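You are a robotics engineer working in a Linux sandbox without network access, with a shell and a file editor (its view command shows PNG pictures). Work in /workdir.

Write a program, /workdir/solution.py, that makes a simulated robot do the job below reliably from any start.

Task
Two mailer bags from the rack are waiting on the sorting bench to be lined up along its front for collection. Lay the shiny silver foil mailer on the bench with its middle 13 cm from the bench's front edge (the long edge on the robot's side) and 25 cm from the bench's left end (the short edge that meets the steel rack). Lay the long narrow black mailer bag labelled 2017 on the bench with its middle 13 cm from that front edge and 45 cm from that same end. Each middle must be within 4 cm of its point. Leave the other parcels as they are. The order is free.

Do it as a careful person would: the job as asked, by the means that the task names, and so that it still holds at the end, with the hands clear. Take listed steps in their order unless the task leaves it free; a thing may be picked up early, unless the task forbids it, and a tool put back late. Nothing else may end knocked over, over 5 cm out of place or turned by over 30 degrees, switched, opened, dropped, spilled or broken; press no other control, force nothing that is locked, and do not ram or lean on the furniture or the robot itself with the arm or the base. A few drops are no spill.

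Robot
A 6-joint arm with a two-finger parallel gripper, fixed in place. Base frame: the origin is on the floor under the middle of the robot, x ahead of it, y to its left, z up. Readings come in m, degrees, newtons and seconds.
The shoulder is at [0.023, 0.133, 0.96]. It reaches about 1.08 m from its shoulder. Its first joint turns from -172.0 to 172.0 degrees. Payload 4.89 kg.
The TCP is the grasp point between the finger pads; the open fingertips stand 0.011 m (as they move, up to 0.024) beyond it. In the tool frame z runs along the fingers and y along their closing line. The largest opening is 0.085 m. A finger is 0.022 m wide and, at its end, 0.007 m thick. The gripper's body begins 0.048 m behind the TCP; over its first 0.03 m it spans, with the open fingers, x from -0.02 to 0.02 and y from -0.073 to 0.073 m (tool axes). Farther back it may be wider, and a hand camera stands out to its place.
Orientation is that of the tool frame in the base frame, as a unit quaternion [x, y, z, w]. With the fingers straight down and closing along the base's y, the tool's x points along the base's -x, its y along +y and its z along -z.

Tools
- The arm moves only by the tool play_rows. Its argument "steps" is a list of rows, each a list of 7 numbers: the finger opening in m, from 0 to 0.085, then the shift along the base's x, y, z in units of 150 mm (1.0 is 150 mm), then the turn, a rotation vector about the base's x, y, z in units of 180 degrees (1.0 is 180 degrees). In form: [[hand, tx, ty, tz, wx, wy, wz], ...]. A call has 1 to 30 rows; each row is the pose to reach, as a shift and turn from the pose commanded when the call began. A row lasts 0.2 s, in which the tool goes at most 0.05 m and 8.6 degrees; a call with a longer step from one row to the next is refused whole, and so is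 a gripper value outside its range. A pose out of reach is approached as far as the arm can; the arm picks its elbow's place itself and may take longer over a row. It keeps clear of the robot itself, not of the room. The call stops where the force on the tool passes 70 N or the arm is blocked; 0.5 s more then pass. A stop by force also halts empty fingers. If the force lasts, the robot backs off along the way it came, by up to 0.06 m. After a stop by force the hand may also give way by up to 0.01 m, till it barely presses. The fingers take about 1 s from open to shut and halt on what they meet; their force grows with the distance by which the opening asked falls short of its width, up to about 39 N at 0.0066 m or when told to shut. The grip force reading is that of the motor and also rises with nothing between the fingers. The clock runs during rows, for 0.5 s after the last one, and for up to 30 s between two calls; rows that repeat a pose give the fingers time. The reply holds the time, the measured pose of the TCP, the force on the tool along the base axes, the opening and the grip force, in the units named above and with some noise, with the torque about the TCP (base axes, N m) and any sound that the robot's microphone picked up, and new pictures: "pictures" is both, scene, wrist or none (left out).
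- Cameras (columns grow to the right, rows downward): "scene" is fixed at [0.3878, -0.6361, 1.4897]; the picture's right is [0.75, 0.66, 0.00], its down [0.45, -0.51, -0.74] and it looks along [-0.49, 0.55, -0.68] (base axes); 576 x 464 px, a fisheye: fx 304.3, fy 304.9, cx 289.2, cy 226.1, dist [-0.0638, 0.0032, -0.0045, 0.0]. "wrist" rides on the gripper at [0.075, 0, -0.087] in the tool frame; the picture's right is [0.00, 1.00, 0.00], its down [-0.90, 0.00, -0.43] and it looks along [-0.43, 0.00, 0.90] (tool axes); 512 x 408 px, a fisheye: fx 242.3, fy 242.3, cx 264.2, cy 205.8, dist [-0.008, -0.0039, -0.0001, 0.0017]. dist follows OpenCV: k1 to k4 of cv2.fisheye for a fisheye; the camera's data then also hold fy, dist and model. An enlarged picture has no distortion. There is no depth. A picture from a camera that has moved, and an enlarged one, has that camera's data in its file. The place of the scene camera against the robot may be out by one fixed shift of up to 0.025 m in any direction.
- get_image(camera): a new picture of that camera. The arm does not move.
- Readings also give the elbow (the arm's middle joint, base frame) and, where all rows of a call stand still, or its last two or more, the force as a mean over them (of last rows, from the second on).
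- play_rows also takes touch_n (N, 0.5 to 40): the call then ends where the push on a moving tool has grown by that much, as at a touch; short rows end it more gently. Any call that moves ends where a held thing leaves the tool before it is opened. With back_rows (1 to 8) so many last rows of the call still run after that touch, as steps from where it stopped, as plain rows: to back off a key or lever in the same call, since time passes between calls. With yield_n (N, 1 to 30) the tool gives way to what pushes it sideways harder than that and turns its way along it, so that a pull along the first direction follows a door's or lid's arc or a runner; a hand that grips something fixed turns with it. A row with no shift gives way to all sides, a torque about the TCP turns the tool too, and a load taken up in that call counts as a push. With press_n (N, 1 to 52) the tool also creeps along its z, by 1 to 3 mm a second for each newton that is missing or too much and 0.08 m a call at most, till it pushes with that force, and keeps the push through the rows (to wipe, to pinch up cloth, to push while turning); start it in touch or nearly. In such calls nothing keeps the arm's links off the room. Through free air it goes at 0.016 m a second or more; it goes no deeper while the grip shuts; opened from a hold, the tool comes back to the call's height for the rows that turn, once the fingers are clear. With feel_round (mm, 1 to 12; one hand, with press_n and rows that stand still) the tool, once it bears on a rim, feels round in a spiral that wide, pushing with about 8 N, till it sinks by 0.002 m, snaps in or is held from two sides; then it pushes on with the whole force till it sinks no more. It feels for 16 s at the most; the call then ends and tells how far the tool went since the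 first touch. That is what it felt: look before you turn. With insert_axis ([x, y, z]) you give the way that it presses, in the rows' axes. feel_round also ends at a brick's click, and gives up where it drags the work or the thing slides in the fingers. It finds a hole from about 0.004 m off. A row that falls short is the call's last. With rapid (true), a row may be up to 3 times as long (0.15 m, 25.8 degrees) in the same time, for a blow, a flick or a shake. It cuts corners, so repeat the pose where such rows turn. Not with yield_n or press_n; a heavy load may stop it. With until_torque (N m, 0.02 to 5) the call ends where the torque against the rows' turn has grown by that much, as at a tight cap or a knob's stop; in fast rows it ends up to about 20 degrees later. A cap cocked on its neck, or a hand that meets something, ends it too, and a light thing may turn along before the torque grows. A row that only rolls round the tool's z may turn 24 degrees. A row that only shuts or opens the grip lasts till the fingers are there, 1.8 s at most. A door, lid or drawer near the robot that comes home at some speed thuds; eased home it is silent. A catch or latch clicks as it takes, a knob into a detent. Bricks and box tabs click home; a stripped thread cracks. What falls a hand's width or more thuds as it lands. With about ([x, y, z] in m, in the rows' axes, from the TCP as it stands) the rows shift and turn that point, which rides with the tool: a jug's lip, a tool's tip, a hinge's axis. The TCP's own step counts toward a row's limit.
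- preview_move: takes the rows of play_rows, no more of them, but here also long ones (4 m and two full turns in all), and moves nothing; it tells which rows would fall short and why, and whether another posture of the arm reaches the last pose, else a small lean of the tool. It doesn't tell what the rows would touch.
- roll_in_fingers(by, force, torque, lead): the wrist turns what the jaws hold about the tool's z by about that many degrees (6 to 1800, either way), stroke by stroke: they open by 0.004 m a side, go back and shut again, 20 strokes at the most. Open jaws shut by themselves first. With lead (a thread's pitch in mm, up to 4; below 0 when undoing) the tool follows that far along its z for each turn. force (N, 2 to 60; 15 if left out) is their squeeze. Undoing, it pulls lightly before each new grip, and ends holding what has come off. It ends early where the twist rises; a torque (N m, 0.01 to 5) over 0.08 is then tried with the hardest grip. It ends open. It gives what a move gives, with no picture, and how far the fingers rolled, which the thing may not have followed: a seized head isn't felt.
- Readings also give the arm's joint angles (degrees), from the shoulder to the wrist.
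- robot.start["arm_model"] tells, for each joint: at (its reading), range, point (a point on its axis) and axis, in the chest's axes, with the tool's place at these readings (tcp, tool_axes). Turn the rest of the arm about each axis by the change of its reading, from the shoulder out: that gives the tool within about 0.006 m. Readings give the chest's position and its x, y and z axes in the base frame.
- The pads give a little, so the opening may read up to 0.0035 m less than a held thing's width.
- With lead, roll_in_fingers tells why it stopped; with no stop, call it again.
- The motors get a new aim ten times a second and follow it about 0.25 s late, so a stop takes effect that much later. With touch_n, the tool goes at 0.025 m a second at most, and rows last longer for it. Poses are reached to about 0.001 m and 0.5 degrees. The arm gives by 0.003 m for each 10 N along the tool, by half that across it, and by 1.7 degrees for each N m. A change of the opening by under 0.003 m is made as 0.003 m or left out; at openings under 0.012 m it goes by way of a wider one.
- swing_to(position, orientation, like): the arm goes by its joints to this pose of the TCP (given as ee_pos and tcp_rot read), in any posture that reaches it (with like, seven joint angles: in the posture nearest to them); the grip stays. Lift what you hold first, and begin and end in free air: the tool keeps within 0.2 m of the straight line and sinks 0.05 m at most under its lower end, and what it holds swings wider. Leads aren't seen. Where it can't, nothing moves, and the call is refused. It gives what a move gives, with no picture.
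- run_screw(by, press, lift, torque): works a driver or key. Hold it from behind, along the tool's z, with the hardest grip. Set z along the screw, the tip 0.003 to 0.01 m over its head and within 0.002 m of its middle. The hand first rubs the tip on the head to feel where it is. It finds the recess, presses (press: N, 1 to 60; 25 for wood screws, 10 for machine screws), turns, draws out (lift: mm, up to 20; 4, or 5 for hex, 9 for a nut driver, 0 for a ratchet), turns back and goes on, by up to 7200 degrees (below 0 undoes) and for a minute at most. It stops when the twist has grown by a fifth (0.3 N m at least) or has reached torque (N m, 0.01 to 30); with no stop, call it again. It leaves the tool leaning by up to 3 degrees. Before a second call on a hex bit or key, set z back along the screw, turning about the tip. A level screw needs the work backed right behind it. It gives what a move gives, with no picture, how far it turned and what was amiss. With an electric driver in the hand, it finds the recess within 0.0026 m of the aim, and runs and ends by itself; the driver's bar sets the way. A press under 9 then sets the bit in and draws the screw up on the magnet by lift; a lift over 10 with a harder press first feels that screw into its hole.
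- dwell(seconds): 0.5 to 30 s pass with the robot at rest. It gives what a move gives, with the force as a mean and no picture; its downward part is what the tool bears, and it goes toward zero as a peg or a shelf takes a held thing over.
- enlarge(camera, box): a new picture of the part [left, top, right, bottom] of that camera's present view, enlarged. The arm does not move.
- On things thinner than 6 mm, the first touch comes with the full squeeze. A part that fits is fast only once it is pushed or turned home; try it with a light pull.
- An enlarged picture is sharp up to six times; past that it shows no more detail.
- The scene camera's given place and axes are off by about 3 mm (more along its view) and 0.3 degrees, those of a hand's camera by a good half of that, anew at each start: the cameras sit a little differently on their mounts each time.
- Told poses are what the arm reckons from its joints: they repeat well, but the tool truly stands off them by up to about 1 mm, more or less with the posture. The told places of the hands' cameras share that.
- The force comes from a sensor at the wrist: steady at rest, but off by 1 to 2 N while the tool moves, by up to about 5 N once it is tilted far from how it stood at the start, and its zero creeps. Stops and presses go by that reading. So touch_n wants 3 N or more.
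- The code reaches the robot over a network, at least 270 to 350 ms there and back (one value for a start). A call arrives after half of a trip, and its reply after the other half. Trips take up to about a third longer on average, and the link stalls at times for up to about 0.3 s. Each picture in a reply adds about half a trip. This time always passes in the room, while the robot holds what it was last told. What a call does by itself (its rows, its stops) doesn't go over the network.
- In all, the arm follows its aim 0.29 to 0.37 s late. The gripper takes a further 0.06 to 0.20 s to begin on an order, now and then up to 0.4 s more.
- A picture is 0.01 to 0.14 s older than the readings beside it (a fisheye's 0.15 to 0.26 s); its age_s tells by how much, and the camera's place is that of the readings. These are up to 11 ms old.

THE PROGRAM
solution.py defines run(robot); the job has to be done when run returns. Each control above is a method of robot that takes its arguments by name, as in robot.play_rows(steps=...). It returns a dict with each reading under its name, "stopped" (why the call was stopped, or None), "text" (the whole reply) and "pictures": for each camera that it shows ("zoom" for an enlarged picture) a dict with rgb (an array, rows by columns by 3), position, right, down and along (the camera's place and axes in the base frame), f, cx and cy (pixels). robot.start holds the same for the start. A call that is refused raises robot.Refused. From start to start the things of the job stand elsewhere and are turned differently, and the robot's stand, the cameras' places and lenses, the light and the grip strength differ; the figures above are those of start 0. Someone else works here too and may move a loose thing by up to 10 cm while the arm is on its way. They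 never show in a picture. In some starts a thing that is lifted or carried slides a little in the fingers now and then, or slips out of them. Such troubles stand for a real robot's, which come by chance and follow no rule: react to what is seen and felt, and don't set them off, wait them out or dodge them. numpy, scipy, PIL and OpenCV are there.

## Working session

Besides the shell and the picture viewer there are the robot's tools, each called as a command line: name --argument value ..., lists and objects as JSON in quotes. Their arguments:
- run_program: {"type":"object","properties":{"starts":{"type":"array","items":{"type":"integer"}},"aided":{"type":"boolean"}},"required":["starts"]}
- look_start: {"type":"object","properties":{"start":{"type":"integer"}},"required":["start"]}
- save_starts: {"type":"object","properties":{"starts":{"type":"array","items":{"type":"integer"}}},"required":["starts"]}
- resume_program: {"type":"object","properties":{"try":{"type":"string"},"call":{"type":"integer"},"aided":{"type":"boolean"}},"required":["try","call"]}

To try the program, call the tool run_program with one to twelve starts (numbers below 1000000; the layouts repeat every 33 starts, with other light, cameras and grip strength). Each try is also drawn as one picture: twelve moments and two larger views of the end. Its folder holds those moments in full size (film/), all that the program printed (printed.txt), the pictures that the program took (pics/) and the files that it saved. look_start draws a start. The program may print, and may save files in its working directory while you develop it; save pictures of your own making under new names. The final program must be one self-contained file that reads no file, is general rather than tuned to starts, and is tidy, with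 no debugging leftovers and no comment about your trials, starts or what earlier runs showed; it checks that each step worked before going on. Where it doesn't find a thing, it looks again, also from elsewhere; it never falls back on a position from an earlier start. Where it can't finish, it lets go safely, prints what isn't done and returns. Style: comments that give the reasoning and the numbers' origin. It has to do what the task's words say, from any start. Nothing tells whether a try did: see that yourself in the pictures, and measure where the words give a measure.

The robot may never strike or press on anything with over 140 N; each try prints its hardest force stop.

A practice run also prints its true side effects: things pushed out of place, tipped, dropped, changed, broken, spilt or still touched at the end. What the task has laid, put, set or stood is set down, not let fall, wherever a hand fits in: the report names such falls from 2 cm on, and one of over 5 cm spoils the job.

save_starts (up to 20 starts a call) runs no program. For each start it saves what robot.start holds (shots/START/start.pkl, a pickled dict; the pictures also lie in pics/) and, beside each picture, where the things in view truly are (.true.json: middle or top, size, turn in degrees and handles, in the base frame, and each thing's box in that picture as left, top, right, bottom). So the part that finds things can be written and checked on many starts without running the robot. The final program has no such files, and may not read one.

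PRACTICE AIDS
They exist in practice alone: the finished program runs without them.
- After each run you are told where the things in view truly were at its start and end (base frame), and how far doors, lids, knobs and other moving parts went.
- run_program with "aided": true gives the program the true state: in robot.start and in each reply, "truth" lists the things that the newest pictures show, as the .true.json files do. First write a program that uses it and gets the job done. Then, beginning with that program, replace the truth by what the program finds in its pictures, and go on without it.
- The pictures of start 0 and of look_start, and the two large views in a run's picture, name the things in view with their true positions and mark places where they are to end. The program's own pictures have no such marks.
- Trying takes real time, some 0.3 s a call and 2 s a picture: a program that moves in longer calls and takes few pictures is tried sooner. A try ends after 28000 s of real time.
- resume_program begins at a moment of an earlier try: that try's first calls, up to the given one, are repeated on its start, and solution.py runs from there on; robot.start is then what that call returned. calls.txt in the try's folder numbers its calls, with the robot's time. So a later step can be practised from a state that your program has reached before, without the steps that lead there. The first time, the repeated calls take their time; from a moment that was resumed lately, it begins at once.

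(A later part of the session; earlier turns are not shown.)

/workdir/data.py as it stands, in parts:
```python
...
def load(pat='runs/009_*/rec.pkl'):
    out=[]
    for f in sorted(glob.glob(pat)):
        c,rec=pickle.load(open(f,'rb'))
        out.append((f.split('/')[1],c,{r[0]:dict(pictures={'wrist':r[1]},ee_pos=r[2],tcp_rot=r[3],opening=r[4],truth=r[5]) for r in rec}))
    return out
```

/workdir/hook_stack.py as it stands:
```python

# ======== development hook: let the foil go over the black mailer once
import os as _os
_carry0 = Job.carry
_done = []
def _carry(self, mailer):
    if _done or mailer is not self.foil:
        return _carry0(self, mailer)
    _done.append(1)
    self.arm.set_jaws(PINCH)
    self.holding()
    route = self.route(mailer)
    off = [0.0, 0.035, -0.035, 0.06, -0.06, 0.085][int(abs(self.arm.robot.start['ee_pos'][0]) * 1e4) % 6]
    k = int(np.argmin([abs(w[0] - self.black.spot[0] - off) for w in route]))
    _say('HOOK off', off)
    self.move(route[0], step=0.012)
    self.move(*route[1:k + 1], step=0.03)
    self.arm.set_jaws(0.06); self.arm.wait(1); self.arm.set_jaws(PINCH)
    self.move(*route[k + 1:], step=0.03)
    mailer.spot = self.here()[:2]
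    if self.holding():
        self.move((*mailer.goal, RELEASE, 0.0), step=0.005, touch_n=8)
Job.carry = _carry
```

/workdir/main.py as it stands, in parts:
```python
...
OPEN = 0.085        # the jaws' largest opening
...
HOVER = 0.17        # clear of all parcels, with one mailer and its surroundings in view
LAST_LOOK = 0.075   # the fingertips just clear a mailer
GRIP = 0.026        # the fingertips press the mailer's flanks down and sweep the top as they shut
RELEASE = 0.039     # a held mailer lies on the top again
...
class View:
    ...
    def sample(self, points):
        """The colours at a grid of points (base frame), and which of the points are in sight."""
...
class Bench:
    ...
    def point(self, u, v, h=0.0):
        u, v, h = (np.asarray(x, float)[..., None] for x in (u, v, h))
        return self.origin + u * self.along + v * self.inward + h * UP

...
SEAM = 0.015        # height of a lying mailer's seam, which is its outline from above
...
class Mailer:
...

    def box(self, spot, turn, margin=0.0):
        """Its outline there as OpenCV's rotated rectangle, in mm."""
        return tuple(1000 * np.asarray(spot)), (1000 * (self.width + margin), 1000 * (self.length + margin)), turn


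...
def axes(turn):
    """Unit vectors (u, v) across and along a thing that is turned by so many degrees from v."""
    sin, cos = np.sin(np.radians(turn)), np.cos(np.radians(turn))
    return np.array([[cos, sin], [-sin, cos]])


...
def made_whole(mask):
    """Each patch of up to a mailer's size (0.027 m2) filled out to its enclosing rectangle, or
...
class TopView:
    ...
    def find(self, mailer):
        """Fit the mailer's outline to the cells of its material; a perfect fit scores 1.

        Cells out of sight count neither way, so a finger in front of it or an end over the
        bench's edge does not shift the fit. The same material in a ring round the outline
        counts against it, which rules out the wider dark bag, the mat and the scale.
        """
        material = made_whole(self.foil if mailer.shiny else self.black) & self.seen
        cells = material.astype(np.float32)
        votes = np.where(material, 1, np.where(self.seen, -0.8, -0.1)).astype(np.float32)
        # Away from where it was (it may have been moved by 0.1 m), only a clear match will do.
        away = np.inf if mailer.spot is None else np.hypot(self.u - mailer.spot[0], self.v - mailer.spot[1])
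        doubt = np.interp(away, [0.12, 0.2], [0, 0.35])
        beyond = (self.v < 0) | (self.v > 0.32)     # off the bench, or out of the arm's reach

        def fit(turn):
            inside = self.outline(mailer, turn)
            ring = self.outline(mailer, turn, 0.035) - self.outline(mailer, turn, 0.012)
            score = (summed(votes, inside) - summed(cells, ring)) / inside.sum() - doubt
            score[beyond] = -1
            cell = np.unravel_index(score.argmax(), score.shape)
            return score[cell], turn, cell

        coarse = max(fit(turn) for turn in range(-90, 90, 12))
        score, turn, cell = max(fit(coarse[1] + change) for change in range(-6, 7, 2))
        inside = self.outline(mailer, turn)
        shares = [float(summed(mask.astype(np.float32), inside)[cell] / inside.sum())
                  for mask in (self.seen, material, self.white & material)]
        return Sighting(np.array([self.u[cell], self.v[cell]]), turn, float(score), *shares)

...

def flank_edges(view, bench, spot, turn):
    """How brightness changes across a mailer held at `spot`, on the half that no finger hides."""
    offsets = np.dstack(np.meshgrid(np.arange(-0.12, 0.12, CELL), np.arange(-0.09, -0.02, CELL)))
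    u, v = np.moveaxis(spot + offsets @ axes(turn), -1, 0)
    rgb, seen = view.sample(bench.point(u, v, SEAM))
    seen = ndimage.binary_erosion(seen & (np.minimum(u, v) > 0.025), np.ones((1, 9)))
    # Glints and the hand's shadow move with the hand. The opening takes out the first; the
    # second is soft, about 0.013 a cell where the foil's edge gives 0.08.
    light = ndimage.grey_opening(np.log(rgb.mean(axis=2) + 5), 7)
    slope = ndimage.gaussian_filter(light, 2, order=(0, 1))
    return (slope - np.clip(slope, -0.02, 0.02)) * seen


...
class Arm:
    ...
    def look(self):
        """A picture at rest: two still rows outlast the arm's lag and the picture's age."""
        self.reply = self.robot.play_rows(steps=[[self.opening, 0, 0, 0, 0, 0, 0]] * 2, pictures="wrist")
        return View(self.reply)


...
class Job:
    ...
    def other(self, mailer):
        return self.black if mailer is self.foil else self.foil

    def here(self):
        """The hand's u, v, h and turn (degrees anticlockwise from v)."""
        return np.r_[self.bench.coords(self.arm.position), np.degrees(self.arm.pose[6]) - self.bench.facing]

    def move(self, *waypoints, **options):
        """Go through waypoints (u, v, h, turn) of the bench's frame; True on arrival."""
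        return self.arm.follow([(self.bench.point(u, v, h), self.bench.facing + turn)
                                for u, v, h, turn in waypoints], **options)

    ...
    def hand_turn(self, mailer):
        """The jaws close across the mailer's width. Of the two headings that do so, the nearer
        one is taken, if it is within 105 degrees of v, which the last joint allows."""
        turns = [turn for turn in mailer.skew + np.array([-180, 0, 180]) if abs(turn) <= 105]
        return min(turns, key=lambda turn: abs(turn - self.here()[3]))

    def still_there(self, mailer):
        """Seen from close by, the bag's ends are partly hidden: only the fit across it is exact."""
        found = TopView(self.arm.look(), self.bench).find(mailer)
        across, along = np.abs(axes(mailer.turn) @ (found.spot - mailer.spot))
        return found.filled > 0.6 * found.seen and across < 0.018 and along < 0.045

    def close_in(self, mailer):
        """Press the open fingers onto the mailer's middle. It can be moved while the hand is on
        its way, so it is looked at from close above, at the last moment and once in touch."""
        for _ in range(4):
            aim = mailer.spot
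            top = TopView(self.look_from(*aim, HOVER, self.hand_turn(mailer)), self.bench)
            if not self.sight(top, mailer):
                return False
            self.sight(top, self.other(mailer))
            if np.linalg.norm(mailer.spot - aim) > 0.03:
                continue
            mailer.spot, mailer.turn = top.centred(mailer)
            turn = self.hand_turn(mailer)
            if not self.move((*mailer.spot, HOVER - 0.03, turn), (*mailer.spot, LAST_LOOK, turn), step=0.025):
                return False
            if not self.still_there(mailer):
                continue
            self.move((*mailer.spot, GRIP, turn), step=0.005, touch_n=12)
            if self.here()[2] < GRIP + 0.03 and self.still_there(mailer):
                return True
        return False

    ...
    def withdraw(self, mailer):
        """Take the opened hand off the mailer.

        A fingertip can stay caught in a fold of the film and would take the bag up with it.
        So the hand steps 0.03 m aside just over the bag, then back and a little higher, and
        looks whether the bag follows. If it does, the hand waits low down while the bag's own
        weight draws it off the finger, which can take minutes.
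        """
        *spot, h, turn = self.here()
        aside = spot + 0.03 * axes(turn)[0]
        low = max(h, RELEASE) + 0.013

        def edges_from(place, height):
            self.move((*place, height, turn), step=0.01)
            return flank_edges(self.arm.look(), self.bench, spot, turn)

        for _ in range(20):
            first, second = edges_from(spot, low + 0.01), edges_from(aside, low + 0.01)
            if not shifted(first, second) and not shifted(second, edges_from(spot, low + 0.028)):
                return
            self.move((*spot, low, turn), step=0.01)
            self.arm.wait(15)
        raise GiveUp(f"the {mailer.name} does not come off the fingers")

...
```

```bash
cd /workdir && for d in 014_start34 014_start39 015_start48 015_start52 016_start61 016_start66 016_start67 016_start68; do echo "== $d"; grep -E "CLOSE_IN|CARRY|HOLD|FALSE|find .*sc" runs/$d/trace.txt | grep -E "CLOSE_IN|CARRY|HOLD|FALSE" | cut -c1-150; done; grep -B6 -A6 "left the tool" runs/010_start27/printed.txt | cut -c1-200
```

```text
== 014_start34
CLOSE_IN silver foil mailer True
  HOLD True t37.6 at[835 157  30 -82] ln2 op16.7 gf9.7 Fz10.73  
  HOLD True t39.8 at[835 157  49 -82] ln2 op16.4 gf5.2 Fz-0.7  
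  HOLD True t48.0 at[250 130  58   0] ln0 op16.0 gf4.5 Fz-0.6  
  HOLD True t50.3 at[251 130  34   0] ln0 op16.0 gf4.4 Fz2.7  
CARRY silver foil mailer True
  move FALSE t98.0 at[647 125 123   0] ln0 op85.1 gf0.1 Fz0.0 stopped in row 3: the held thing left the tool; the commande 
CLOSE_IN black mailer 2017 True
  HOLD True t140.1 at[644 124  29   4] ln1 op17.6 gf11.0 Fz11.01  
  HOLD True t141.6 at[643 123  50   4] ln0 op16.4 gf6.9 Fz-1.6  
  HOLD True t144.8 at[450 130  58   0] ln0 op16.4 gf6.7 Fz-1.8  
  HOLD True t146.9 at[450 131  34   0] ln0 op16.4 gf6.5 Fz1.1  
CARRY black mailer 2017 True
== 014_start39
CLOSE_IN silver foil mailer True
  HOLD True t38.8 at[842 111  32 -86] ln0 op17.3 gf10.2 Fz16.4  
  HOLD True t40.4 at[841 110  46 -86] ln0 op15.5 gf5.6 Fz-0.7  
  HOLD True t48.7 at[249 130  58   0] ln0 op15.5 gf4.9 Fz-0.5  
  move FALSE t51.2 at[250 131  38   0] ln0 op14.0 gf4.1 Fz2.6 stopped in row 6: the force on the tool changed by as much a 
  HOLD True t51.2 at[250 131  38   0] ln0 op14.0 gf4.1 Fz2.6 stopped in row 6: the force on the tool changed by as much a 
CARRY silver foil mailer True
CLOSE_IN black mailer 2017 True
  HOLD True t85.8 at[644 128  31   2] ln1 op16.8 gf12.4 Fz15.49  
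  HOLD True t88.1 at[644 128  48   2] ln0 op16.5 gf6.9 Fz-1.5  
  HOLD True t91.3 at[450 129  58   0] ln0 op15.5 gf4.9 Fz-0.8  
  move FALSE t93.5 at[450 131  41   0] ln0 op15.5 gf4.2 Fz2.4 stopped in row 5: the force on the tool changed by as much a 
  HOLD True t93.5 at[450 131  41   0] ln0 op15.5 gf4.2 Fz2.4 stopped in row 5: the force on the tool changed by as much a 
CARRY black mailer 2017 True
CLOSE_IN black mailer 2017 True
  HOLD True t128.0 at[461 132  31  -4] ln1 op16.0 gf8.4 Fz13.19  
  HOLD True t130.3 at[461 130  48  -4] ln0 op14.7 gf6.1 Fz-1.6  
  HOLD True t131.9 at[450 130  58   0] ln0 op14.7 gf5.2 Fz-1.0  
  HOLD True t133.9 at[450 130  34   0] ln0 op14.7 gf5.5 Fz0.6  
CARRY black mailer 2017 True
CLOSE_IN silver foil mailer True
  HOLD True t167.8 at[267 135  31   2] ln0 op15.2 gf5.7 Fz13.08  
  HOLD True t169.4 at[266 132  48   2] ln0 op14.7 gf4.0 Fz-0.8  
  HOLD True t170.9 at[249 130  58   0] ln0 op14.7 gf3.9 Fz-0.8  
  HOLD True t172.9 at[251 130  33   0] ln0 op14.7 gf4.3 Fz0.4  
CARRY silver foil mailer True
== 015_start48
CLOSE_IN silver foil mailer True
  HOLD True t33.3 at[848 146  27 -16] ln0 op17.2 gf8.4 Fz8.85  
  HOLD True t34.9 at[847 145  51 -16] ln0 op16.5 gf5.2 Fz-1.2  
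  HOLD True t43.1 at[250 130  58   0] ln0 op15.8 gf4.2 Fz-0.4  
  HOLD True t45.4 at[250 131  34   0] ln0 op15.8 gf3.4 Fz0.9  
CARRY silver foil mailer True
CLOSE_IN black mailer 2017 True
  HOLD True t79.4 at[649 126  30   4] ln1 op19.5 gf16.6 Fz12.37  
  HOLD True t81.1 at[649 124  49   4] ln2 op18.5 gf11.2 Fz-1.8  
  HOLD True t84.3 at[451 130  58   0] ln1 op17.5 gf10.0 Fz-1.0  
  HOLD True t86.3 at[449 130  36   0] ln0 op17.5 gf9.3 Fz6.0  
CARRY black mailer 2017 True
CLOSE_IN black mailer 2017 True
  HOLD True t171.2 at[480 143  25   4] ln0 op18.2 gf9.4 Fz4.34  
  HOLD True t172.8 at[480 142  54   4] ln0 op17.2 gf7.6 Fz-1.3  
  HOLD True t174.5 at[450 130  58   0] ln0 op17.2 gf7.2 Fz-1.0  
  HOLD True t176.4 at[450 130  34   0] ln0 op16.8 gf7.0 Fz-0.9  
CARRY black mailer 2017 True
== 015_start52
CLOSE_IN silver foil mailer True
  HOLD True t31.4 at[830 154  28  88] ln0 op16.0 gf9.3 Fz9.87  
  HOLD True t33.5 at[830 152  51  88] ln0 op16.0 gf3.1 Fz-0.1  
  HOLD True t41.9 at[250 131  58   0] ln0 op15.6 gf3.3 Fz-0.3  
  HOLD True t43.8 at[250 130  33   0] ln0 op15.6 gf2.8 Fz0.4  
CARRY silver foil mailer True
CLOSE_IN black mailer 2017 True
  HOLD True t78.0 at[647 126  29   4] ln1 op17.2 gf15.1 Fz12.85  
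  HOLD True t79.6 at[646 125  51   4] ln1 op16.4 gf11.4 Fz-1.4  
  HOLD True t82.8 at[450 130  57   0] ln0 op17.2 gf15.0 Fz-1.2  
  HOLD True t84.7 at[450 130  34   0] ln0 op16.4 gf11.6 Fz1.8  
CARRY black mailer 2017 True
CLOSE_IN black mailer 2017 True
  HOLD True t116.7 at[484 130  25  10] ln0 op16.4 gf8.2 Fz5.83  
  HOLD True t118.2 at[483 129  53  10] ln0 op16.0 gf7.2 Fz-2.1  
  HOLD True t120.0 at[450 130  59   0] ln0 op16.0 gf6.4 Fz-1.5  
  HOLD True t122.1 at[450 130  32   0] ln0 op16.0 gf6.6 Fz-0.7  
CARRY black mailer 2017 True
CLOSE_IN silver foil mailer True
  HOLD True t154.5 at[261 126  25 -20] ln0 op16.4 gf5.4 Fz5.65  
  HOLD True t156.0 at[261 125  54 -20] ln0 op16.0 gf4.3 Fz-1.2  
  HOLD True t158.2 at[250 131  58   0] ln0 op16.0 gf4.1 Fz-0.7  
  HOLD True t160.3 at[250 130  33   0] ln0 op16.0 gf3.8 Fz-0.7  
CARRY silver foil mailer True
== 016_start61
CLOSE_IN silver foil mailer True
  HOLD True t34.8 at[870 191  31  84] ln0 op19.5 gf4.3 Fz5.45  
  HOLD True t36.4 at[870 190  55  84] ln0 op19.5 gf3.9 Fz-0.6  
  HOLD True t45.6 at[250 130  58   0] ln0 op19.2 gf2.8 Fz-0.5  
  HOLD True t47.4 at[250 131  40   0] ln0 op19.2 gf3.2 Fz-0.5  
CARRY silver foil mailer True
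CLOSE_IN black mailer 2017 True
  HOLD True t82.7 at[653 130  30   0] ln0 op22.1 gf4.6 Fz5.27  
  HOLD False t84.3 at[653 130  55   0] ln0 op25.0 gf0.7 Fz-1.6  
CARRY black mailer 2017 False
CLOSE_IN black mailer 2017 True
  HOLD True t127.8 at[651 130  29   4] ln0 op19.5 gf5.3 Fz2.41  
  HOLD True t129.4 at[651 130  56   4] ln0 op19.2 gf3.3 Fz-1.6  
  HOLD True t132.8 at[450 130  58   0] ln0 op19.2 gf3.5 Fz-1.3  
  HOLD True t134.6 at[450 130  40   0] ln0 op19.2 gf3.9 Fz-0.7  
CARRY black mailer 2017 True
== 016_start66
CLOSE_IN silver foil mailer True
  HOLD True t36.4 at[851 163  33  86] ln4 op22.0 gf3.7 Fz7.21  
  HOLD True t38.1 at[850 162  53  86] ln4 op22.0 gf3.5 Fz-1.2  
  HOLD True t46.7 at[250 130  58   0] ln0 op19.6 gf4.1 Fz-0.8  
  HOLD True t48.6 at[250 130  41   0] ln0 op19.6 gf4.5 Fz-0.4  
CARRY silver foil mailer True
CLOSE_IN black mailer 2017 True
  HOLD True t84.0 at[653 128  33   0] ln1 op21.6 gf4.2 Fz8.56  
  HOLD True t85.6 at[652 127  53   0] ln0 op21.2 gf3.0 Fz-1.2  
  HOLD False t89.0 at[450 130  58   0] ln0 op20.8 gf1.5 Fz-0.7  
CARRY black mailer 2017 False
  move FALSE t91.2 at[450 131  44   0] ln0 op20.4 gf1.1 Fz1.6 stopped in row 4: the force on the tool changed by as much a 
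CLOSE_IN black mailer 2017 True
  HOLD True t124.8 at[454 125  31   6] ln1 op21.6 gf7.7 Fz3.81  
  HOLD True t126.4 at[454 125  55   6] ln0 op22.0 gf4.1 Fz-1.2  
  HOLD True t128.0 at[450 130  57   0] ln0 op22.0 gf3.7 Fz-1.6  
  HOLD True t129.8 at[450 130  41   0] ln0 op22.0 gf3.9 Fz-1.2  
CARRY black mailer 2017 True
== 016_start67
CLOSE_IN silver foil mailer True
  HOLD True t34.6 at[839 163  33 -80] ln2 op22.8 gf7.0 Fz5.98  
  HOLD True t36.3 at[838 162  53 -80] ln3 op22.0 gf4.2 Fz-1.2  
  HOLD True t44.6 at[250 130  58   0] ln0 op20.8 gf4.1 Fz-0.8  
  HOLD True t46.3 at[250 130  40   0] ln0 op20.8 gf3.6 Fz-0.2  
CARRY silver foil mailer True
CLOSE_IN silver foil mailer True
  HOLD True t94.9 at[253 130  32  -6] ln0 op22.0 gf6.8 Fz3.74  
  HOLD True t96.5 at[253 130  55  -6] ln0 op21.2 gf3.4 Fz-1.0  
  HOLD True t98.0 at[250 130  58   0] ln0 op21.2 gf3.9 Fz-0.8  
  HOLD True t99.7 at[250 130  40   0] ln0 op21.2 gf3.7 Fz-0.8  
CARRY silver foil mailer True
CLOSE_IN black mailer 2017 True
  HOLD True t132.8 at[649 126  32   4] ln0 op22.0 gf8.3 Fz7.31  
  HOLD True t134.6 at[648 125  53   4] ln0 op21.2 gf4.0 Fz-1.9  
  HOLD True t137.7 at[450 129  59   0] ln0 op20.8 gf1.8 Fz-1.9  
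  HOLD True t139.5 at[450 131  42   0] ln0 op20.8 gf1.8 Fz3.8  
CARRY black mailer 2017 True
== 016_start68
CLOSE_IN silver foil mailer True
  HOLD True t27.9 at[821 116  32 -20] ln0 op23.7 gf7.0 Fz7.93  
  HOLD True t29.4 at[820 115  53 -20] ln0 op22.4 gf3.9 Fz-0.2  
  HOLD True t36.4 at[250 130  58   0] ln0 op22.4 gf3.5 Fz-0.5  
  HOLD True t38.2 at[250 130  40   0] ln0 op22.4 gf4.0 Fz1.0  
CARRY silver foil mailer True
CLOSE_IN black mailer 2017 True
  HOLD True t70.8 at[648 126  34   4] ln0 op25.6 gf12.2 Fz12.48  
  HOLD True t72.2 at[648 125  51   4] ln0 op24.3 gf9.5 Fz-1.1  
  HOLD True t75.3 at[450 131  58   0] ln1 op24.0 gf8.2 Fz-0.7  
  HOLD True t77.3 at[450 130  41   0] ln1 op24.0 gf7.7 Fz1.2  
CARRY black mailer 2017 True
CLOSE_IN black mailer 2017 True
  HOLD True t109.1 at[485 115  30  42] ln0 op24.0 gf7.2 Fz3.16  
  HOLD True t110.6 at[486 115  56  42] ln0 op23.2 gf4.8 Fz-0.9  
  HOLD True t114.0 at[449 130  57   0] ln0 op22.7 gf4.9 Fz-1.6  
  HOLD True t115.7 at[451 129  40   0] ln0 op22.7 gf3.7 Fz-0.5  
CARRY black mailer 2017 True
  move t24.8 at[845 130  23] op86.1 gf1.2 Fz5.8  
    find silver [846 130] -2 sc0.69 sn0.79 fl0.75 lb0.088 near
CLOSE_IN silver foil mailer True
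  HOLD True t30.0 at[846 131  30] op17.9 gf10.7 Fz12.49  
  move t31.6 at[845 130  49] op16.1 gf6.0 Fz0.0  
  HOLD True t31.6 at[845 130  49] op16.1 gf6.0 Fz0.0  
  move t33.8 at[730 130 105] op14.8 gf0.0 Fz0.3 stopped in row 7: the held thing left the tool; the commanded pose is  
CARRY silver foil mailer False
  move t37.7 at[730 131  43] op14.8 gf0.2 Fz1.5 stopped in row 15: the force on the tool changed by as much as was ask 
  move t41.8 at[730 130  75] op85.3 gf0.0 Fz-0.2  
  move t44.3 at[830 100 300] op85.3 gf0.0 Fz-0.4  
    find silver [786 118] -24 sc0.94 sn1.00 fl0.97 lb0.065 
    find black  [618 118] -40 sc0.94 sn0.99 fl0.96 lb0.061 
```

```bash
cd /workdir && cp main.py main_v2.py && python3 - <<'EOF'
s=open('main.py').read()

s=s.replace('''    def box(self, spot, turn, margin=0.0):
''','''    def covers(self, points):
        """Which of these points (u, v) lie within its outline, as last seen."""
        if self.spot is None:
            return np.zeros(len(points), bool)
        return (np.abs((points - self.spot) @ axes(self.turn).T) < [self.width / 2, self.length / 2]).all(axis=1)

    def box(self, spot, turn, margin=0.0):
''')

s=s.replace('''        material = made_whole(self.foil if mailer.shiny else self.black) & self.seen
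        cells = material.astype(np.float32)
        votes = np.where(material, 1, np.where(self.seen, -0.8, -0.1)).astype(np.float32)
''','''        material = made_whole(self.foil if mailer.shiny else self.black) & self.seen
        # The foil is carried over the black bag, and hides it if it slips there.
        seen = self.seen if mailer.shiny else self.seen & ~self.foil
        material &= seen
        cells = material.astype(np.float32)
        votes = np.where(material, 1, np.where(seen, -0.8, -0.1)).astype(np.float32)
''')
s=s.replace("for mask in (self.seen, material, self.white & material)]","for mask in (seen, material, self.white & material)]")

s=s.replace('''            turn = self.hand_turn(mailer)
            if not self.move((*mailer.spot, HOVER - 0.03, turn), (*mailer.spot, LAST_LOOK, turn), step=0.025):
                return False
            if not self.still_there(mailer):
                continue
            self.move((*mailer.spot, GRIP, turn), step=0.005, touch_n=12)
            if self.here()[2] < GRIP + 0.03 and self.still_there(mailer):
''','''            turn, raised = self.hand_turn(mailer), self.underlay(mailer)
            above = [(*mailer.spot, h, turn) for h in (HOVER - 0.03, LAST_LOOK + raised)]
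            if not self.move(*above, step=0.025):
                return False
            if not self.still_there(mailer):
                continue
            self.move((*mailer.spot, GRIP + raised, turn), step=0.005, touch_n=12)
            if self.here()[2] < GRIP + raised + 0.03 and self.still_there(mailer):
''')
s=s.replace('''    def still_there(self, mailer):
''','''    def underlay(self, mailer):
        """How much higher the mailer lies for having slipped onto the other one, which is 0.03 m
        thick under load. A pinch at the usual height would gather both."""
        between_fingers = mailer.spot + np.outer(np.linspace(-OPEN / 2, OPEN / 2, 9), axes(mailer.turn)[0])
        return 0.03 * self.other(mailer).covers(between_fingers).mean()

    def still_there(self, mailer):
''')
open('main.py','w').write(s)
EOF
cat main.py hook_stack.py dbg.py > solution.py
```

```text
(no output)
```

run_program --starts '[16,14,18,19,21,22,23,24,25,26]'

```text
start 16: the program ran to its end; ended at 141 s after 61 calls; force stops 0; side effects: none; picture: runs/020_start16/film.png
truly, at the start (base frame, m): foil mailer middle [0.868, 0.292, 0.799], turned 48.0 degrees; sorting bench front top [0.859, 0.293, 0.78], turned -45.0 degrees; mailer bag middle [0.721, 0.433, 0.805], turned 45.0 degrees
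truly, at the end (base frame, m): foil mailer middle [0.446, 0.713, 0.813]; sorting bench front top [0.859, 0.293, 0.78], turned -45.0 degrees; mailer bag middle [0.395, 0.747, 0.796]; parcel box middle [1.043, 0.442, 0.815], turned -39.0 degrees; parcel box middle [1.149, 0.35, 0.81], turned -49.0 degrees
The silver foil mailer lies 14.3 cm from the front edge and 24.1 cm from the left end.
Not done: the black mailer 2017 is not laid at its point.

start 14: the program ran to its end; ended at 205 s after 92 calls; force stops 0; side effects: none; picture: runs/020_start14/film.png
truly, at the start (base frame, m): foil mailer middle [0.889, 0.263, 0.799], turned 121.0 degrees; sorting bench front top [0.894, 0.258, 0.78], turned -45.0 degrees; mailer bag middle [0.756, 0.398, 0.805], turned 45.0 degrees
truly, at the end (base frame, m): foil mailer middle [0.454, 0.675, 0.795]; sorting bench front top [0.894, 0.258, 0.78], turned -45.0 degrees; mailer bag middle [0.613, 0.548, 0.796]; mailer bag middle [0.704, 0.797, 0.809], turned -45.0 degrees; mailer bag middle [0.863, 0.667, 0.807], turned -45.0 degrees
truly, parts that move: flat kitchen scale tare button slides from 0 (shut) to 2 (open) mm: -0 at the start, -0 to -0 on the way, -0 at the end
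The silver foil mailer lies 11.5 cm from the front edge and 24.8 cm from the left end.
The black mailer 2017 lies 13.3 cm from the front edge and 44.8 cm from the left end.

start 18: the program ran to its end; ended at 593 s after 173 calls; force stops 0; side effects: none; picture: runs/020_start18/film.png
truly, at the start (base frame, m): foil mailer middle [0.807, 0.34, 0.799], turned 52.0 degrees; mailer bag middle [0.686, 0.469, 0.805], turned 45.0 degrees
truly, at the end (base frame, m): foil mailer middle [0.424, 0.729, 0.811]; sorting bench front top [0.824, 0.329, 0.78], turned -45.0 degrees; mailer bag middle [0.381, 0.79, 0.796]; mailer bag middle [0.631, 0.872, 0.809], turned -48.0 degrees; mailer bag middle [0.483, 1.024, 0.801], turned -45.0 degrees; mailer bag middle [0.793, 0.737, 0.807], turned -45.0 degrees
Stopped early: the silver foil mailer does not come off the fingers.
Not done: the silver foil mailer is not laid at its point.
Not done: the black mailer 2017 is not laid at its point.

start 19: the program ran to its end; ended at 185 s after 86 calls; force stops 0; side effects: none; picture: runs/020_start19/film.png
truly, at the start (base frame, m): foil mailer middle [0.827, 0.282, 0.799], turned 133.0 degrees; sorting bench front top [0.824, 0.258, 0.78], turned -45.0 degrees; mailer bag middle [0.686, 0.398, 0.805], turned 45.0 degrees
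truly, at the end (base frame, m): foil mailer middle [0.393, 0.687, 0.797]; sorting bench front top [0.824, 0.258, 0.78], turned -45.0 degrees; mailer bag middle [0.545, 0.538, 0.796]; mailer bag middle [0.633, 0.797, 0.809], turned -45.0 degrees; mailer bag middle [0.793, 0.667, 0.807], turned -45.0 degrees
truly, parts that move: flat kitchen scale tare button slides from 0 (shut) to 2 (open) mm: -0 at the start, -0 to -0 on the way, -0 at the end
The silver foil mailer lies 13.0 cm from the front edge and 24.3 cm from the left end.
The black mailer 2017 lies 12.5 cm from the front edge and 45.5 cm from the left end.

start 21: the program ran to its end; ended at 208 s after 92 calls; force stops 0; side effects: none; picture: runs/020_start21/film.png
truly, at the start (base frame, m): foil mailer middle [0.864, 0.298, 0.799], turned 45.0 degrees; sorting bench front top [0.859, 0.293, 0.78], turned -45.0 degrees; mailer bag middle [0.709, 0.428, 0.805], turned 90.0 degrees
truly, at the end (base frame, m): foil mailer middle [0.438, 0.719, 0.796]; sorting bench front top [0.859, 0.293, 0.78], turned -45.0 degrees; mailer bag middle [0.576, 0.575, 0.796]; mailer bag middle [0.668, 0.833, 0.809], turned -45.0 degrees; mailer bag middle [0.828, 0.702, 0.807], turned -45.0 degrees
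The silver foil mailer lies 13.3 cm from the front edge and 25.3 cm from the left end.
The black mailer 2017 lies 12.8 cm from the front edge and 45.3 cm from the left end.

start 22: the program ran to its end; ended at 182 s after 85 calls; force stops 0; side effects: none; picture: runs/020_start22/film.png
truly, at the start (base frame, m): foil mailer middle [0.894, 0.328, 0.799], turned 124.0 degrees; sorting bench front top [0.859, 0.293, 0.78], turned -45.0 degrees; mailer bag middle [0.721, 0.433, 0.805], turned 45.0 degrees
truly, at the end (base frame, m): foil mailer middle [0.429, 0.723, 0.796]; sorting bench front top [0.859, 0.293, 0.78], turned -45.0 degrees; mailer bag middle [0.578, 0.577, 0.796]; mailer bag middle [0.668, 0.833, 0.809], turned -45.0 degrees; mailer bag middle [0.828, 0.702, 0.807], turned -45.0 degrees
truly, parts that move: flat kitchen scale tare button slides from 0 (shut) to 2 (open) mm: -0 at the start, -0 to -0 on the way, -0 at the end
The silver foil mailer lies 13.0 cm from the front edge and 24.4 cm from the left end.
The black mailer 2017 lies 13.0 cm from the front edge and 45.2 cm from the left end.

start 23: the program ran to its end; ended at 268 s after 123 calls; force stops 0; side effects: none; picture: runs/020_start23/film.png
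truly, at the start (base frame, m): foil mailer middle [0.903, 0.285, 0.799], turned -57.0 degrees; sorting bench front top [0.894, 0.258, 0.78], turned -45.0 degrees; mailer bag middle [0.756, 0.398, 0.805], turned 45.0 degrees
truly, at the end (base frame, m): foil mailer middle [0.459, 0.677, 0.797]; sorting bench front top [0.894, 0.258, 0.78], turned -45.0 degrees; mailer bag middle [0.618, 0.54, 0.796]; mailer bag middle [0.704, 0.797, 0.809], turned -45.0 degrees; mailer bag middle [0.863, 0.667, 0.807], turned -45.0 degrees
truly, parts that move: flat kitchen scale tare button slides from 0 (shut) to 2 (open) mm: -0 at the start, -0 to -0 on the way, -0 at the end
The silver foil mailer lies 12.0 cm from the front edge and 24.6 cm from the left end.
The black mailer 2017 lies 13.3 cm from the front edge and 45.6 cm from the left end.

start 24: the program ran to its end; ended at 206 s after 95 calls; force stops 0; side effects: none; picture: runs/020_start24/film.png
truly, at the start (base frame, m): foil mailer middle [0.884, 0.345, 0.799], turned 142.0 degrees; sorting bench front top [0.859, 0.293, 0.78], turned -45.0 degrees; mailer bag middle [0.721, 0.433, 0.805], turned 45.0 degrees
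truly, at the end (base frame, m): foil mailer middle [0.436, 0.699, 0.796]; sorting bench front top [0.859, 0.293, 0.78], turned -45.0 degrees; mailer bag middle [0.583, 0.577, 0.796]; mailer bag middle [0.668, 0.833, 0.809], turned -45.0 degrees; mailer bag middle [0.828, 0.702, 0.807], turned -45.0 degrees
truly, parts that move: flat kitchen scale tare button slides from 0 (shut) to 2 (open) mm: -0 at the start, -0 to -0 on the way, -0 at the end
The silver foil mailer lies 11.8 cm from the front edge and 26.6 cm from the left end.
The black mailer 2017 lies 13.5 cm from the front edge and 45.3 cm from the left end.

start 25: the program ran to its end; ended at 206 s after 100 calls; force stops 0; side effects: none; picture: runs/020_start25/film.png
truly, at the start (base frame, m): foil mailer middle [0.864, 0.227, 0.799], turned 45.0 degrees; sorting bench front top [0.859, 0.223, 0.78], turned -45.0 degrees; mailer bag middle [0.725, 0.343, 0.805], turned 41.0 degrees
truly, at the end (base frame, m): foil mailer middle [0.447, 0.642, 0.795]; sorting bench front top [0.859, 0.223, 0.78], turned -45.0 degrees; mailer bag middle [0.581, 0.502, 0.796]; mailer bag middle [0.668, 0.762, 0.809], turned -45.0 degrees; mailer bag middle [0.828, 0.631, 0.807], turned -45.0 degrees
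truly, parts that move: flat kitchen scale tare button slides from 0 (shut) to 2 (open) mm: -0 at the start, -0 to -0 on the way, -0 at the end
The silver foil mailer lies 13.3 cm from the front edge and 26.4 cm from the left end.
The black mailer 2017 lies 13.0 cm from the front edge and 45.6 cm from the left end.

start 26: the program ran to its end; ended at 191 s after 88 calls; force stops 0; side effects: none; picture: runs/020_start26/film.png
truly, at the start (base frame, m): foil mailer middle [0.927, 0.276, 0.799], turned -27.0 degrees; sorting bench front top [0.93, 0.293, 0.78], turned -45.0 degrees; mailer bag middle [0.792, 0.433, 0.805], turned 45.0 degrees
truly, at the end (base frame, m): foil mailer middle [0.491, 0.709, 0.797]; sorting bench front top [0.93, 0.293, 0.78], turned -45.0 degrees; mailer bag middle [0.648, 0.573, 0.797]; mailer bag middle [0.739, 0.833, 0.809], turned -45.0 degrees; mailer bag middle [0.899, 0.702, 0.807], turned -45.0 degrees
truly, parts that move: flat kitchen scale tare button slides from 0 (shut) to 2 (open) mm: -0 at the start, -0 to -0 on the way, -0 at the end
The silver foil mailer lies 11.5 cm from the front edge and 25.0 cm from the left end.
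The black mailer 2017 lies 12.8 cm from the front edge and 45.8 cm from the left end.
```

```bash
cd /workdir && for s in 16 18; do echo == $s; grep -v SHIFT runs/020_start$s/trace.txt | awk '/HOOK/{p=1} p' | head -60 | cut -c1-130; done
```

```text
== 16
HOOK off 0.06
  move  t30.3 at[858 133  54   0] ln1 op18.4 gf4.6 Fz-0.7  
  move  t33.1 at[702 130 105   0] ln0 op18.4 gf3.8 Fz-0.6  
  move  t44.4 at[250 130  58   0] ln0 op18.4 gf0.0 Fz0.1  
  HOLD False t45.9 at[250 130  58   0] ln0 op13.1 gf0.0 Fz0.1  
CARRY silver foil mailer False
  move  t47.7 at[250 130  40   0] ln0 op13.1 gf0.0 Fz0.5  
  move  t51.7 at[250 130  63   0] ln0 op85.1 gf0.0 Fz-0.4  
  move  t54.7 at[280 130  63   0] ln0 op85.1 gf0.1 Fz-0.2  
  move  t57.9 at[250 130  80   0] ln0 op85.1 gf0.1 Fz-0.2  
WITHDRAW silver foil mailer
  move  t61.1 at[250 130 170   1] ln0 op85.1 gf0.0 Fz-0.2  
  move  t63.1 at[351 100 300   0] ln0 op85.1 gf0.0 Fz0.1  
    find silver [730 150] 34 sc0.48 sn1.00 fl1.00 lb0.230
    find black  [650 130] 2 sc0.88 sn0.93 fl0.91 lb0.076
  move  t68.5 at[730 150 170  34] ln0 op85.1 gf0.1 Fz0.5  
    find silver [716 130] -2 sc0.74 sn1.00 fl0.90 lb0.044
    find black  [636  95] 12 sc0.52 sn0.60 fl0.58 lb0.074
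  move  t74.0 at[712 131  89  -6] ln0 op85.1 gf0.0 Fz0.5  
    find silver [719 148] 2 sc0.92 sn1.00 fl0.99 lb0.140
  move  t78.8 at[712 131  40  -6] ln0 op85.7 gf1.0 Fz3.5  
    find silver [710 120] -4 sc0.92 sn0.95 fl0.94 lb0.081
CLOSE_IN silver foil mailer True
  HOLD True t84.6 at[712 130  40  -5] ln0 op20.0 gf9.7 Fz4.75  
  move  t86.8 at[713 130 103  -5] ln0 op19.6 gf7.8 Fz-2.0  
  HOLD True t86.8 at[713 130 103  -5] ln0 op19.6 gf7.8 Fz-2.0  
  move  t92.8 at[250 130  58   0] ln0 op19.6 gf6.9 Fz-0.4  
  HOLD True t92.8 at[250 130  58   0] ln0 op19.6 gf6.9 Fz-0.4  
  move  t94.5 at[251 130  43   0] ln1 op19.6 gf6.5 Fz5.9  
CARRY silver foil mailer True
  move  t99.3 at[250 131  62   0] ln0 op84.8 gf0.1 Fz-0.4  
  move  t102.6 at[281 131  68   0] ln0 op84.8 gf0.1 Fz-0.3  
  move  t105.8 at[251 131  85   0] ln0 op84.8 gf0.1 Fz-0.4  
WITHDRAW silver foil mailer
  move  t109.0 at[251 131 170   0] ln0 op84.8 gf0.0 Fz-0.1  
  move  t110.9 at[350 100 300   0] ln0 op84.8 gf0.2 Fz0.2  
    find silver [241 143] 2 sc0.91 sn1.00 fl1.00 lb0.055
    find black  [206  60] 10 sc0.09 sn0.54 fl0.51 lb0.003
  move  t116.7 at[699 100 300   0] ln0 op84.8 gf0.1 Fz0.4  
    find black  [350 318] 76 sc0.13 sn0.85 fl0.65 lb-0.000
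  move  t122.1 at[349 100 299   0] ln0 op84.8 gf0.1 Fz0.2  
    find black  [207  63] 10 sc0.10 sn0.55 fl0.52 lb0.003
  move  t129.0 at[950  61 300   0] ln2 op84.8 gf0.1 Fz0.0  
    find black  [398 318] -28 sc-0.35 sn0.43 fl0.20 lb0.000
  move  t134.9 at[550 200 299   0] ln2 op84.8 gf0.1 Fz0.5  
    find black  [347 318] 62 sc0.10 sn1.00 fl0.72 lb0.000
  move  t139.3 at[851 160 300   0] ln9 op84.8 gf0.0 Fz0.1  
    find black  [356 318] -10 sc0.10 sn0.98 fl0.71 lb0.056
== 18
HOOK off 0.035
  move  t36.1 at[834 125  52   4] ln0 op19.3 gf4.3 Fz-0.6  
  move  t38.9 at[680 128 106   3] ln1 op18.7 gf3.7 Fz-0.5  
  move  t50.1 at[250 130  58   0] ln0 op18.0 gf0.0 Fz0.0  
  HOLD False t51.7 at[250 130  58   0] ln0 op12.8 gf0.0 Fz0.0  
CARRY silver foil mailer False
  move  t53.5 at[251 130  39   0] ln0 op12.8 gf0.1 Fz0.3  
  move  t57.5 at[251 130  62   0] ln0 op84.8 gf0.1 Fz-0.4  
  move  t60.9 at[280 130  62   0] ln0 op84.8 gf0.0 Fz0.3  
  move  t64.3 at[251 130  79   0] ln0 op84.8 gf0.1 Fz-0.2  
WITHDRAW silver foil mailer
  move  t67.4 at[251 130 169   0] ln0 op84.8 gf0.1 Fz-0.2  
  move  t69.4 at[350 100 301   0] ln0 op84.8 gf0.1 Fz-0.5  
    find silver [722 148] 34 sc0.51 sn1.00 fl1.00 lb0.274
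    find black  [649 130] 2 sc0.65 sn0.76 fl0.71 lb0.022
  move  t74.5 at[723 147 170  34] ln0 op84.8 gf0.0 Fz0.2  
    find silver [669 135] -4 sc0.83 sn1.00 fl1.00 lb0.050
    find black  [661 138] 0 sc-0.13 sn0.04 fl0.00 lb0.000
  move  t78.8 at[668 135 170  -4] ln0 op84.8 gf0.0 Fz0.4  
    find silver [679 118] 4 sc0.78 sn1.00 fl1.00 lb0.043
    find black  [314 318] 54 sc0.45 sn0.93 fl0.86 lb0.003
  move  t82.8 at[679 117  99   0] ln0 op84.8 gf0.0 Fz0.4  
    find silver [686 130] 2 sc0.71 sn1.00 fl0.92 lb0.056
  move  t87.6 at[678 118  50   0] ln0 op85.1 gf0.6 Fz2.4  
    find silver [672 123] -2 sc0.90 sn0.97 fl0.97 lb0.080
CLOSE_IN silver foil mailer True
  HOLD True t92.7 at[677 118  51   0] ln0 op21.6 gf9.6 Fz3.86  
  move  t94.7 at[678 117 103   0] ln0 op20.3 gf7.2 Fz-1.8  
  HOLD True t94.7 at[678 117 103   0] ln0 op20.3 gf7.2 Fz-1.8  
  move  t100.3 at[250 131  58   0] ln0 op20.3 gf6.3 Fz-0.4  
  HOLD True t100.3 at[250 131  58   0] ln0 op20.3 gf6.3 Fz-0.4  
  move FALSE t102.1 at[250 130  51   0] ln0 op20.3 gf6.8 Fz2.9 stopped in row 4: the force on the tool changed by as much a 
CARRY silver foil mailer False
  move FALSE t103.6 at[250 131  50   0] ln0 op20.3 gf7.3 Fz3.5 stopped in row 3: the force on the tool changed by as much a 
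  move  t107.6 at[250 130  72   0] ln0 op84.8 gf0.1 Fz0.2  
  move  t111.0 at[279 130  72   0] ln0 op84.8 gf0.6 Fz0.1  
  move  t114.4 at[250 130  61   0] ln0 op84.8 gf0.1 Fz0.2  
  move  t131.6 at[250 131  72   0] ln0 op84.8 gf0.0 Fz-0.2  
  move  t135.2 at[280 130  73   0] ln0 op84.8 gf0.1 Fz0.0  
  move  t138.6 at[251 130  90   0] ln0 op84.8 gf0.1 Fz-0.5  
  move  t141.7 at[249 130  62   0] ln0 op84.8 gf0.0 Fz0.6  
  move  t159.0 at[250 130  72   0] ln0 op84.8 gf0.0 Fz0.1  
  move  t162.4 at[280 131  72   0] ln0 op84.8 gf0.4 Fz0.2  
  move  t165.7 at[250 130  90   0] ln0 op84.8 gf0.0 Fz0.0  
  move  t169.1 at[250 130  62   0] ln0 op84.8 gf0.1 Fz0.2  
  move  t186.3 at[250 130  72   0] ln0 op84.8 gf0.2 Fz-0.2  
  move  t189.5 at[280 130  72   0] ln0 op84.8 gf0.1 Fz0.1  
  move  t192.9 at[250 131  61   0] ln0 op84.8 gf0.0 Fz0.2  
  move  t210.1 at[250 130  72   0] ln1 op84.8 gf0.0 Fz-0.3  
  move  t213.3 at[279 130  72   0] ln0 op84.8 gf0.2 Fz0.0  
  move  t216.7 at[250 131  62   0] ln0 op84.8 gf0.2 Fz0.2  
  move  t233.8 at[250 130  72   0] ln0 op84.8 gf0.1 Fz-0.2  
  move  t237.3 at[279 130  72   0] ln0 op84.8 gf0.2 Fz0.3  
  move  t240.7 at[250 130  62   0] ln0 op84.8 gf0.1 Fz-0.1  
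  move  t257.7 at[250 130  71   0] ln0 op84.8 gf0.0 Fz0.0  
  move  t260.8 at[280 130  72   0] ln0 op84.8 gf0.2 Fz-0.1  
  move  t264.2 at[250 130  90   0] ln0 op84.8 gf0.1 Fz0.0  
  move  t267.4 at[249 131  62   0] ln0 op84.8 gf0.1 Fz0.3  
  move  t284.6 at[250 130  72   0] ln0 op84.8 gf0.1 Fz-0.4  
  move  t287.8 at[280 130  72   0] ln0 op84.8 gf0.1 Fz-0.3  
```

```bash
cd /workdir && python3 - <<'EOF'
s=open('main.py').read()
s=s.replace('''        """How much higher the mailer lies for having slipped onto the other one, which is 0.03 m
        thick under load. A pinch at the usual height would gather both."""
        between_fingers = mailer.spot + np.outer(np.linspace(-OPEN / 2, OPEN / 2, 9), axes(mailer.turn)[0])
        return 0.03 * self.other(mailer).covers(between_fingers).mean()
''','''        """How much higher to pinch a mailer that has slipped onto the other one, so as not to
        gather both: at first by that one's full height, then by less with each try."""
        between_fingers = mailer.spot + np.outer([-0.025, 0.025], axes(mailer.turn)[0])
        return (0.056 - 0.008 * mailer.tries) * self.other(mailer).covers(between_fingers).any()
''')
s=s.replace('''def flank_edges(view, bench, spot, turn):
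    """How brightness changes across a mailer held at `spot`, on the half that no finger hides."""''','''def flank_edges(view, bench, spot, turn, height):
    """How brightness changes across a mailer held at `spot`, on the half that no finger hides."""''')
s=s.replace("rgb, seen = view.sample(bench.point(u, v, SEAM))\n    seen = ndimage","rgb, seen = view.sample(bench.point(u, v, height))\n    seen = ndimage")
s=s.replace('''        low = max(h, RELEASE) + 0.013
''','''        raised = self.underlay(mailer)
        low = max(h, RELEASE + raised) + 0.013
''')
s=s.replace("return flank_edges(self.arm.look(), self.bench, spot, turn)","return flank_edges(self.arm.look(), self.bench, spot, turn, SEAM + raised)")
open('main.py','w').write(s)
EOF
cat main.py hook_stack.py dbg.py > solution.py
```

```text
(no output)
```

run_program --starts '[16,18,14,19,27,28,29,30]'

```text
start 16: the program ran to its end; ended at 634 s after 205 calls; force stops 0; side effects: none; picture: runs/021_start16/film.png
truly, at the start (base frame, m): foil mailer middle [0.868, 0.292, 0.799], turned 48.0 degrees; sorting bench front top [0.859, 0.293, 0.78], turned -45.0 degrees; mailer bag middle [0.721, 0.433, 0.805], turned 45.0 degrees
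truly, at the end (base frame, m): foil mailer middle [0.799, 0.36, 0.797]; sorting bench front top [0.859, 0.293, 0.78], turned -45.0 degrees; mailer bag middle [0.708, 0.447, 0.796]; parcel box middle [1.043, 0.442, 0.815], turned -39.0 degrees; mailer bag middle [0.828, 0.702, 0.807], turned -45.0 degrees; parcel box middle [1.149, 0.35, 0.81], turned -49.0 degrees; mailer bag middle [0.668, 0.833, 0.809], turned -45.0 degrees
Stopped early: the silver foil mailer does not come off the fingers.
Not done: the silver foil mailer is not laid at its point.
Not done: the black mailer 2017 is not laid at its point.

start 18: the program ran to its end; ended at 213 s after 100 calls; force stops 0; side effects: none; picture: runs/021_start18/film.png
truly, at the start (base frame, m): foil mailer middle [0.807, 0.34, 0.799], turned 52.0 degrees; mailer bag middle [0.686, 0.469, 0.805], turned 45.0 degrees
truly, at the end (base frame, m): foil mailer middle [0.405, 0.75, 0.796]; sorting bench front top [0.824, 0.329, 0.78], turned -45.0 degrees; mailer bag middle [0.545, 0.613, 0.796]; mailer bag middle [0.633, 0.868, 0.809], turned -45.0 degrees; mailer bag middle [0.793, 0.737, 0.807], turned -45.0 degrees
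The silver foil mailer lies 13.0 cm from the front edge and 25.9 cm from the left end.
The black mailer 2017 lies 13.3 cm from the front edge and 45.1 cm from the left end.

start 14: the program ran to its end; ended at 234 s after 109 calls; force stops 0; side effects: none; picture: runs/021_start14/film.png
truly, at the start (base frame, m): foil mailer middle [0.889, 0.263, 0.799], turned 121.0 degrees; sorting bench front top [0.894, 0.258, 0.78], turned -45.0 degrees; mailer bag middle [0.756, 0.398, 0.805], turned 45.0 degrees
truly, at the end (base frame, m): foil mailer middle [0.471, 0.689, 0.795]; sorting bench front top [0.894, 0.258, 0.78], turned -45.0 degrees; mailer bag middle [0.615, 0.542, 0.796]; mailer bag middle [0.704, 0.797, 0.809], turned -45.0 degrees; mailer bag middle [0.863, 0.667, 0.807], turned -45.0 degrees
truly, parts that move: flat kitchen scale tare button slides from 0 (shut) to 2 (open) mm: -0 at the start, -0 to -0 on the way, -0 at the end
The silver foil mailer lies 13.3 cm from the front edge and 24.8 cm from the left end.
The black mailer 2017 lies 13.0 cm from the front edge and 45.3 cm from the left end.

start 19: the program ran to its end; ended at 185 s after 90 calls; force stops 0; side effects: none; picture: runs/021_start19/film.png
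truly, at the start (base frame, m): foil mailer middle [0.827, 0.282, 0.799], turned 133.0 degrees; sorting bench front top [0.824, 0.258, 0.78], turned -45.0 degrees; mailer bag middle [0.686, 0.398, 0.805], turned 45.0 degrees
truly, at the end (base frame, m): foil mailer middle [0.394, 0.698, 0.795]; sorting bench front top [0.824, 0.258, 0.78], turned -45.0 degrees; mailer bag middle [0.543, 0.542, 0.796]; mailer bag middle [0.633, 0.797, 0.809], turned -45.0 degrees; mailer bag middle [0.793, 0.667, 0.807], turned -45.0 degrees
truly, parts that move: flat kitchen scale tare button slides from 0 (shut) to 2 (open) mm: -0 at the start, -0 to -0 on the way, -0 at the end
The silver foil mailer lies 13.8 cm from the front edge and 24.0 cm from the left end.
The black mailer 2017 lies 13.0 cm from the front edge and 45.5 cm from the left end.

start 27: the program ran to its end; ended at 205 s after 98 calls; force stops 0; side effects: none; picture: runs/021_start27/film.png
truly, at the start (base frame, m): foil mailer middle [0.864, 0.298, 0.799], turned 45.0 degrees; sorting bench front top [0.859, 0.293, 0.78], turned -45.0 degrees; mailer bag middle [0.706, 0.44, 0.805], turned 179.0 degrees
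truly, at the end (base frame, m): foil mailer middle [0.442, 0.723, 0.795]; sorting bench front top [0.859, 0.293, 0.78], turned -45.0 degrees; mailer bag middle [0.573, 0.582, 0.796]; mailer bag middle [0.668, 0.833, 0.809], turned -45.0 degrees; mailer bag middle [0.828, 0.702, 0.807], turned -45.0 degrees
The silver foil mailer lies 13.5 cm from the front edge and 25.6 cm from the left end.
The black mailer 2017 lies 12.8 cm from the front edge and 44.8 cm from the left end.

start 28: the program ran to its end; ended at 209 s after 96 calls; force stops 0; side effects: none; picture: runs/021_start28/film.png
truly, at the start (base frame, m): foil mailer middle [0.873, 0.288, 0.799], turned -48.0 degrees; sorting bench front top [0.824, 0.258, 0.78], turned -45.0 degrees; mailer bag middle [0.686, 0.398, 0.805], turned 45.0 degrees
truly, at the end (base frame, m): foil mailer middle [0.399, 0.676, 0.795]; sorting bench front top [0.824, 0.258, 0.78], turned -45.0 degrees; mailer bag middle [0.549, 0.541, 0.796]; mailer bag middle [0.633, 0.797, 0.809], turned -45.0 degrees; mailer bag middle [0.792, 0.667, 0.807], turned -45.0 degrees
truly, parts that move: flat kitchen scale tare button slides from 0 (shut) to 2 (open) mm: -0 at the start, -0 to -0 on the way, -0 at the end
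The silver foil mailer lies 12.5 cm from the front edge and 25.4 cm from the left end.
The black mailer 2017 lies 13.3 cm from the front edge and 45.1 cm from the left end.

start 29: the program ran to its end; ended at 766 s after 245 calls; force stops 0; side effects: mailer is still touched; picture: runs/021_start29/film.png
truly, at the start (base frame, m): foil mailer middle [0.91, 0.267, 0.799], turned 34.0 degrees; sorting bench front top [0.894, 0.258, 0.78], turned -45.0 degrees; mailer bag middle [0.756, 0.398, 0.805], turned 45.0 degrees
truly, at the end (base frame, m): foil mailer middle [0.491, 0.654, 0.81]; mailer bag middle [0.435, 0.706, 0.797]; mailer bag middle [0.704, 0.797, 0.809], turned -45.0 degrees; mailer bag middle [0.553, 0.953, 0.801], turned -45.0 degrees; mailer bag middle [0.863, 0.667, 0.807], turned -45.0 degrees
Stopped early: the silver foil mailer does not come off the fingers.
Not done: the silver foil mailer is not laid at its point.
Not done: the black mailer 2017 is not laid at its point.

start 30: the program ran to its end; ended at 540 s after 150 calls; force stops 0; side effects: mailer is still touched; picture: runs/021_start30/film.png
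truly, at the start (base frame, m): foil mailer middle [0.864, 0.272, 0.799], turned 37.0 degrees; sorting bench front top [0.859, 0.293, 0.78], turned -45.0 degrees; mailer bag middle [0.721, 0.433, 0.805], turned 45.0 degrees
truly, at the end (base frame, m): foil mailer middle [0.458, 0.701, 0.823]; sorting bench front top [0.859, 0.293, 0.78], turned -45.0 degrees; mailer bag middle [0.721, 0.433, 0.805], turned 45.0 degrees; mailer bag middle [0.668, 0.833, 0.809], turned -45.0 degrees; mailer bag middle [0.518, 0.988, 0.801], turned -45.0 degrees; mailer bag middle [0.828, 0.702, 0.807], turned -45.0 degrees
Stopped early: the silver foil mailer does not come off the fingers.
Not done: the silver foil mailer is not laid at its point.
Not done: the black mailer 2017 is not laid at its point.
```

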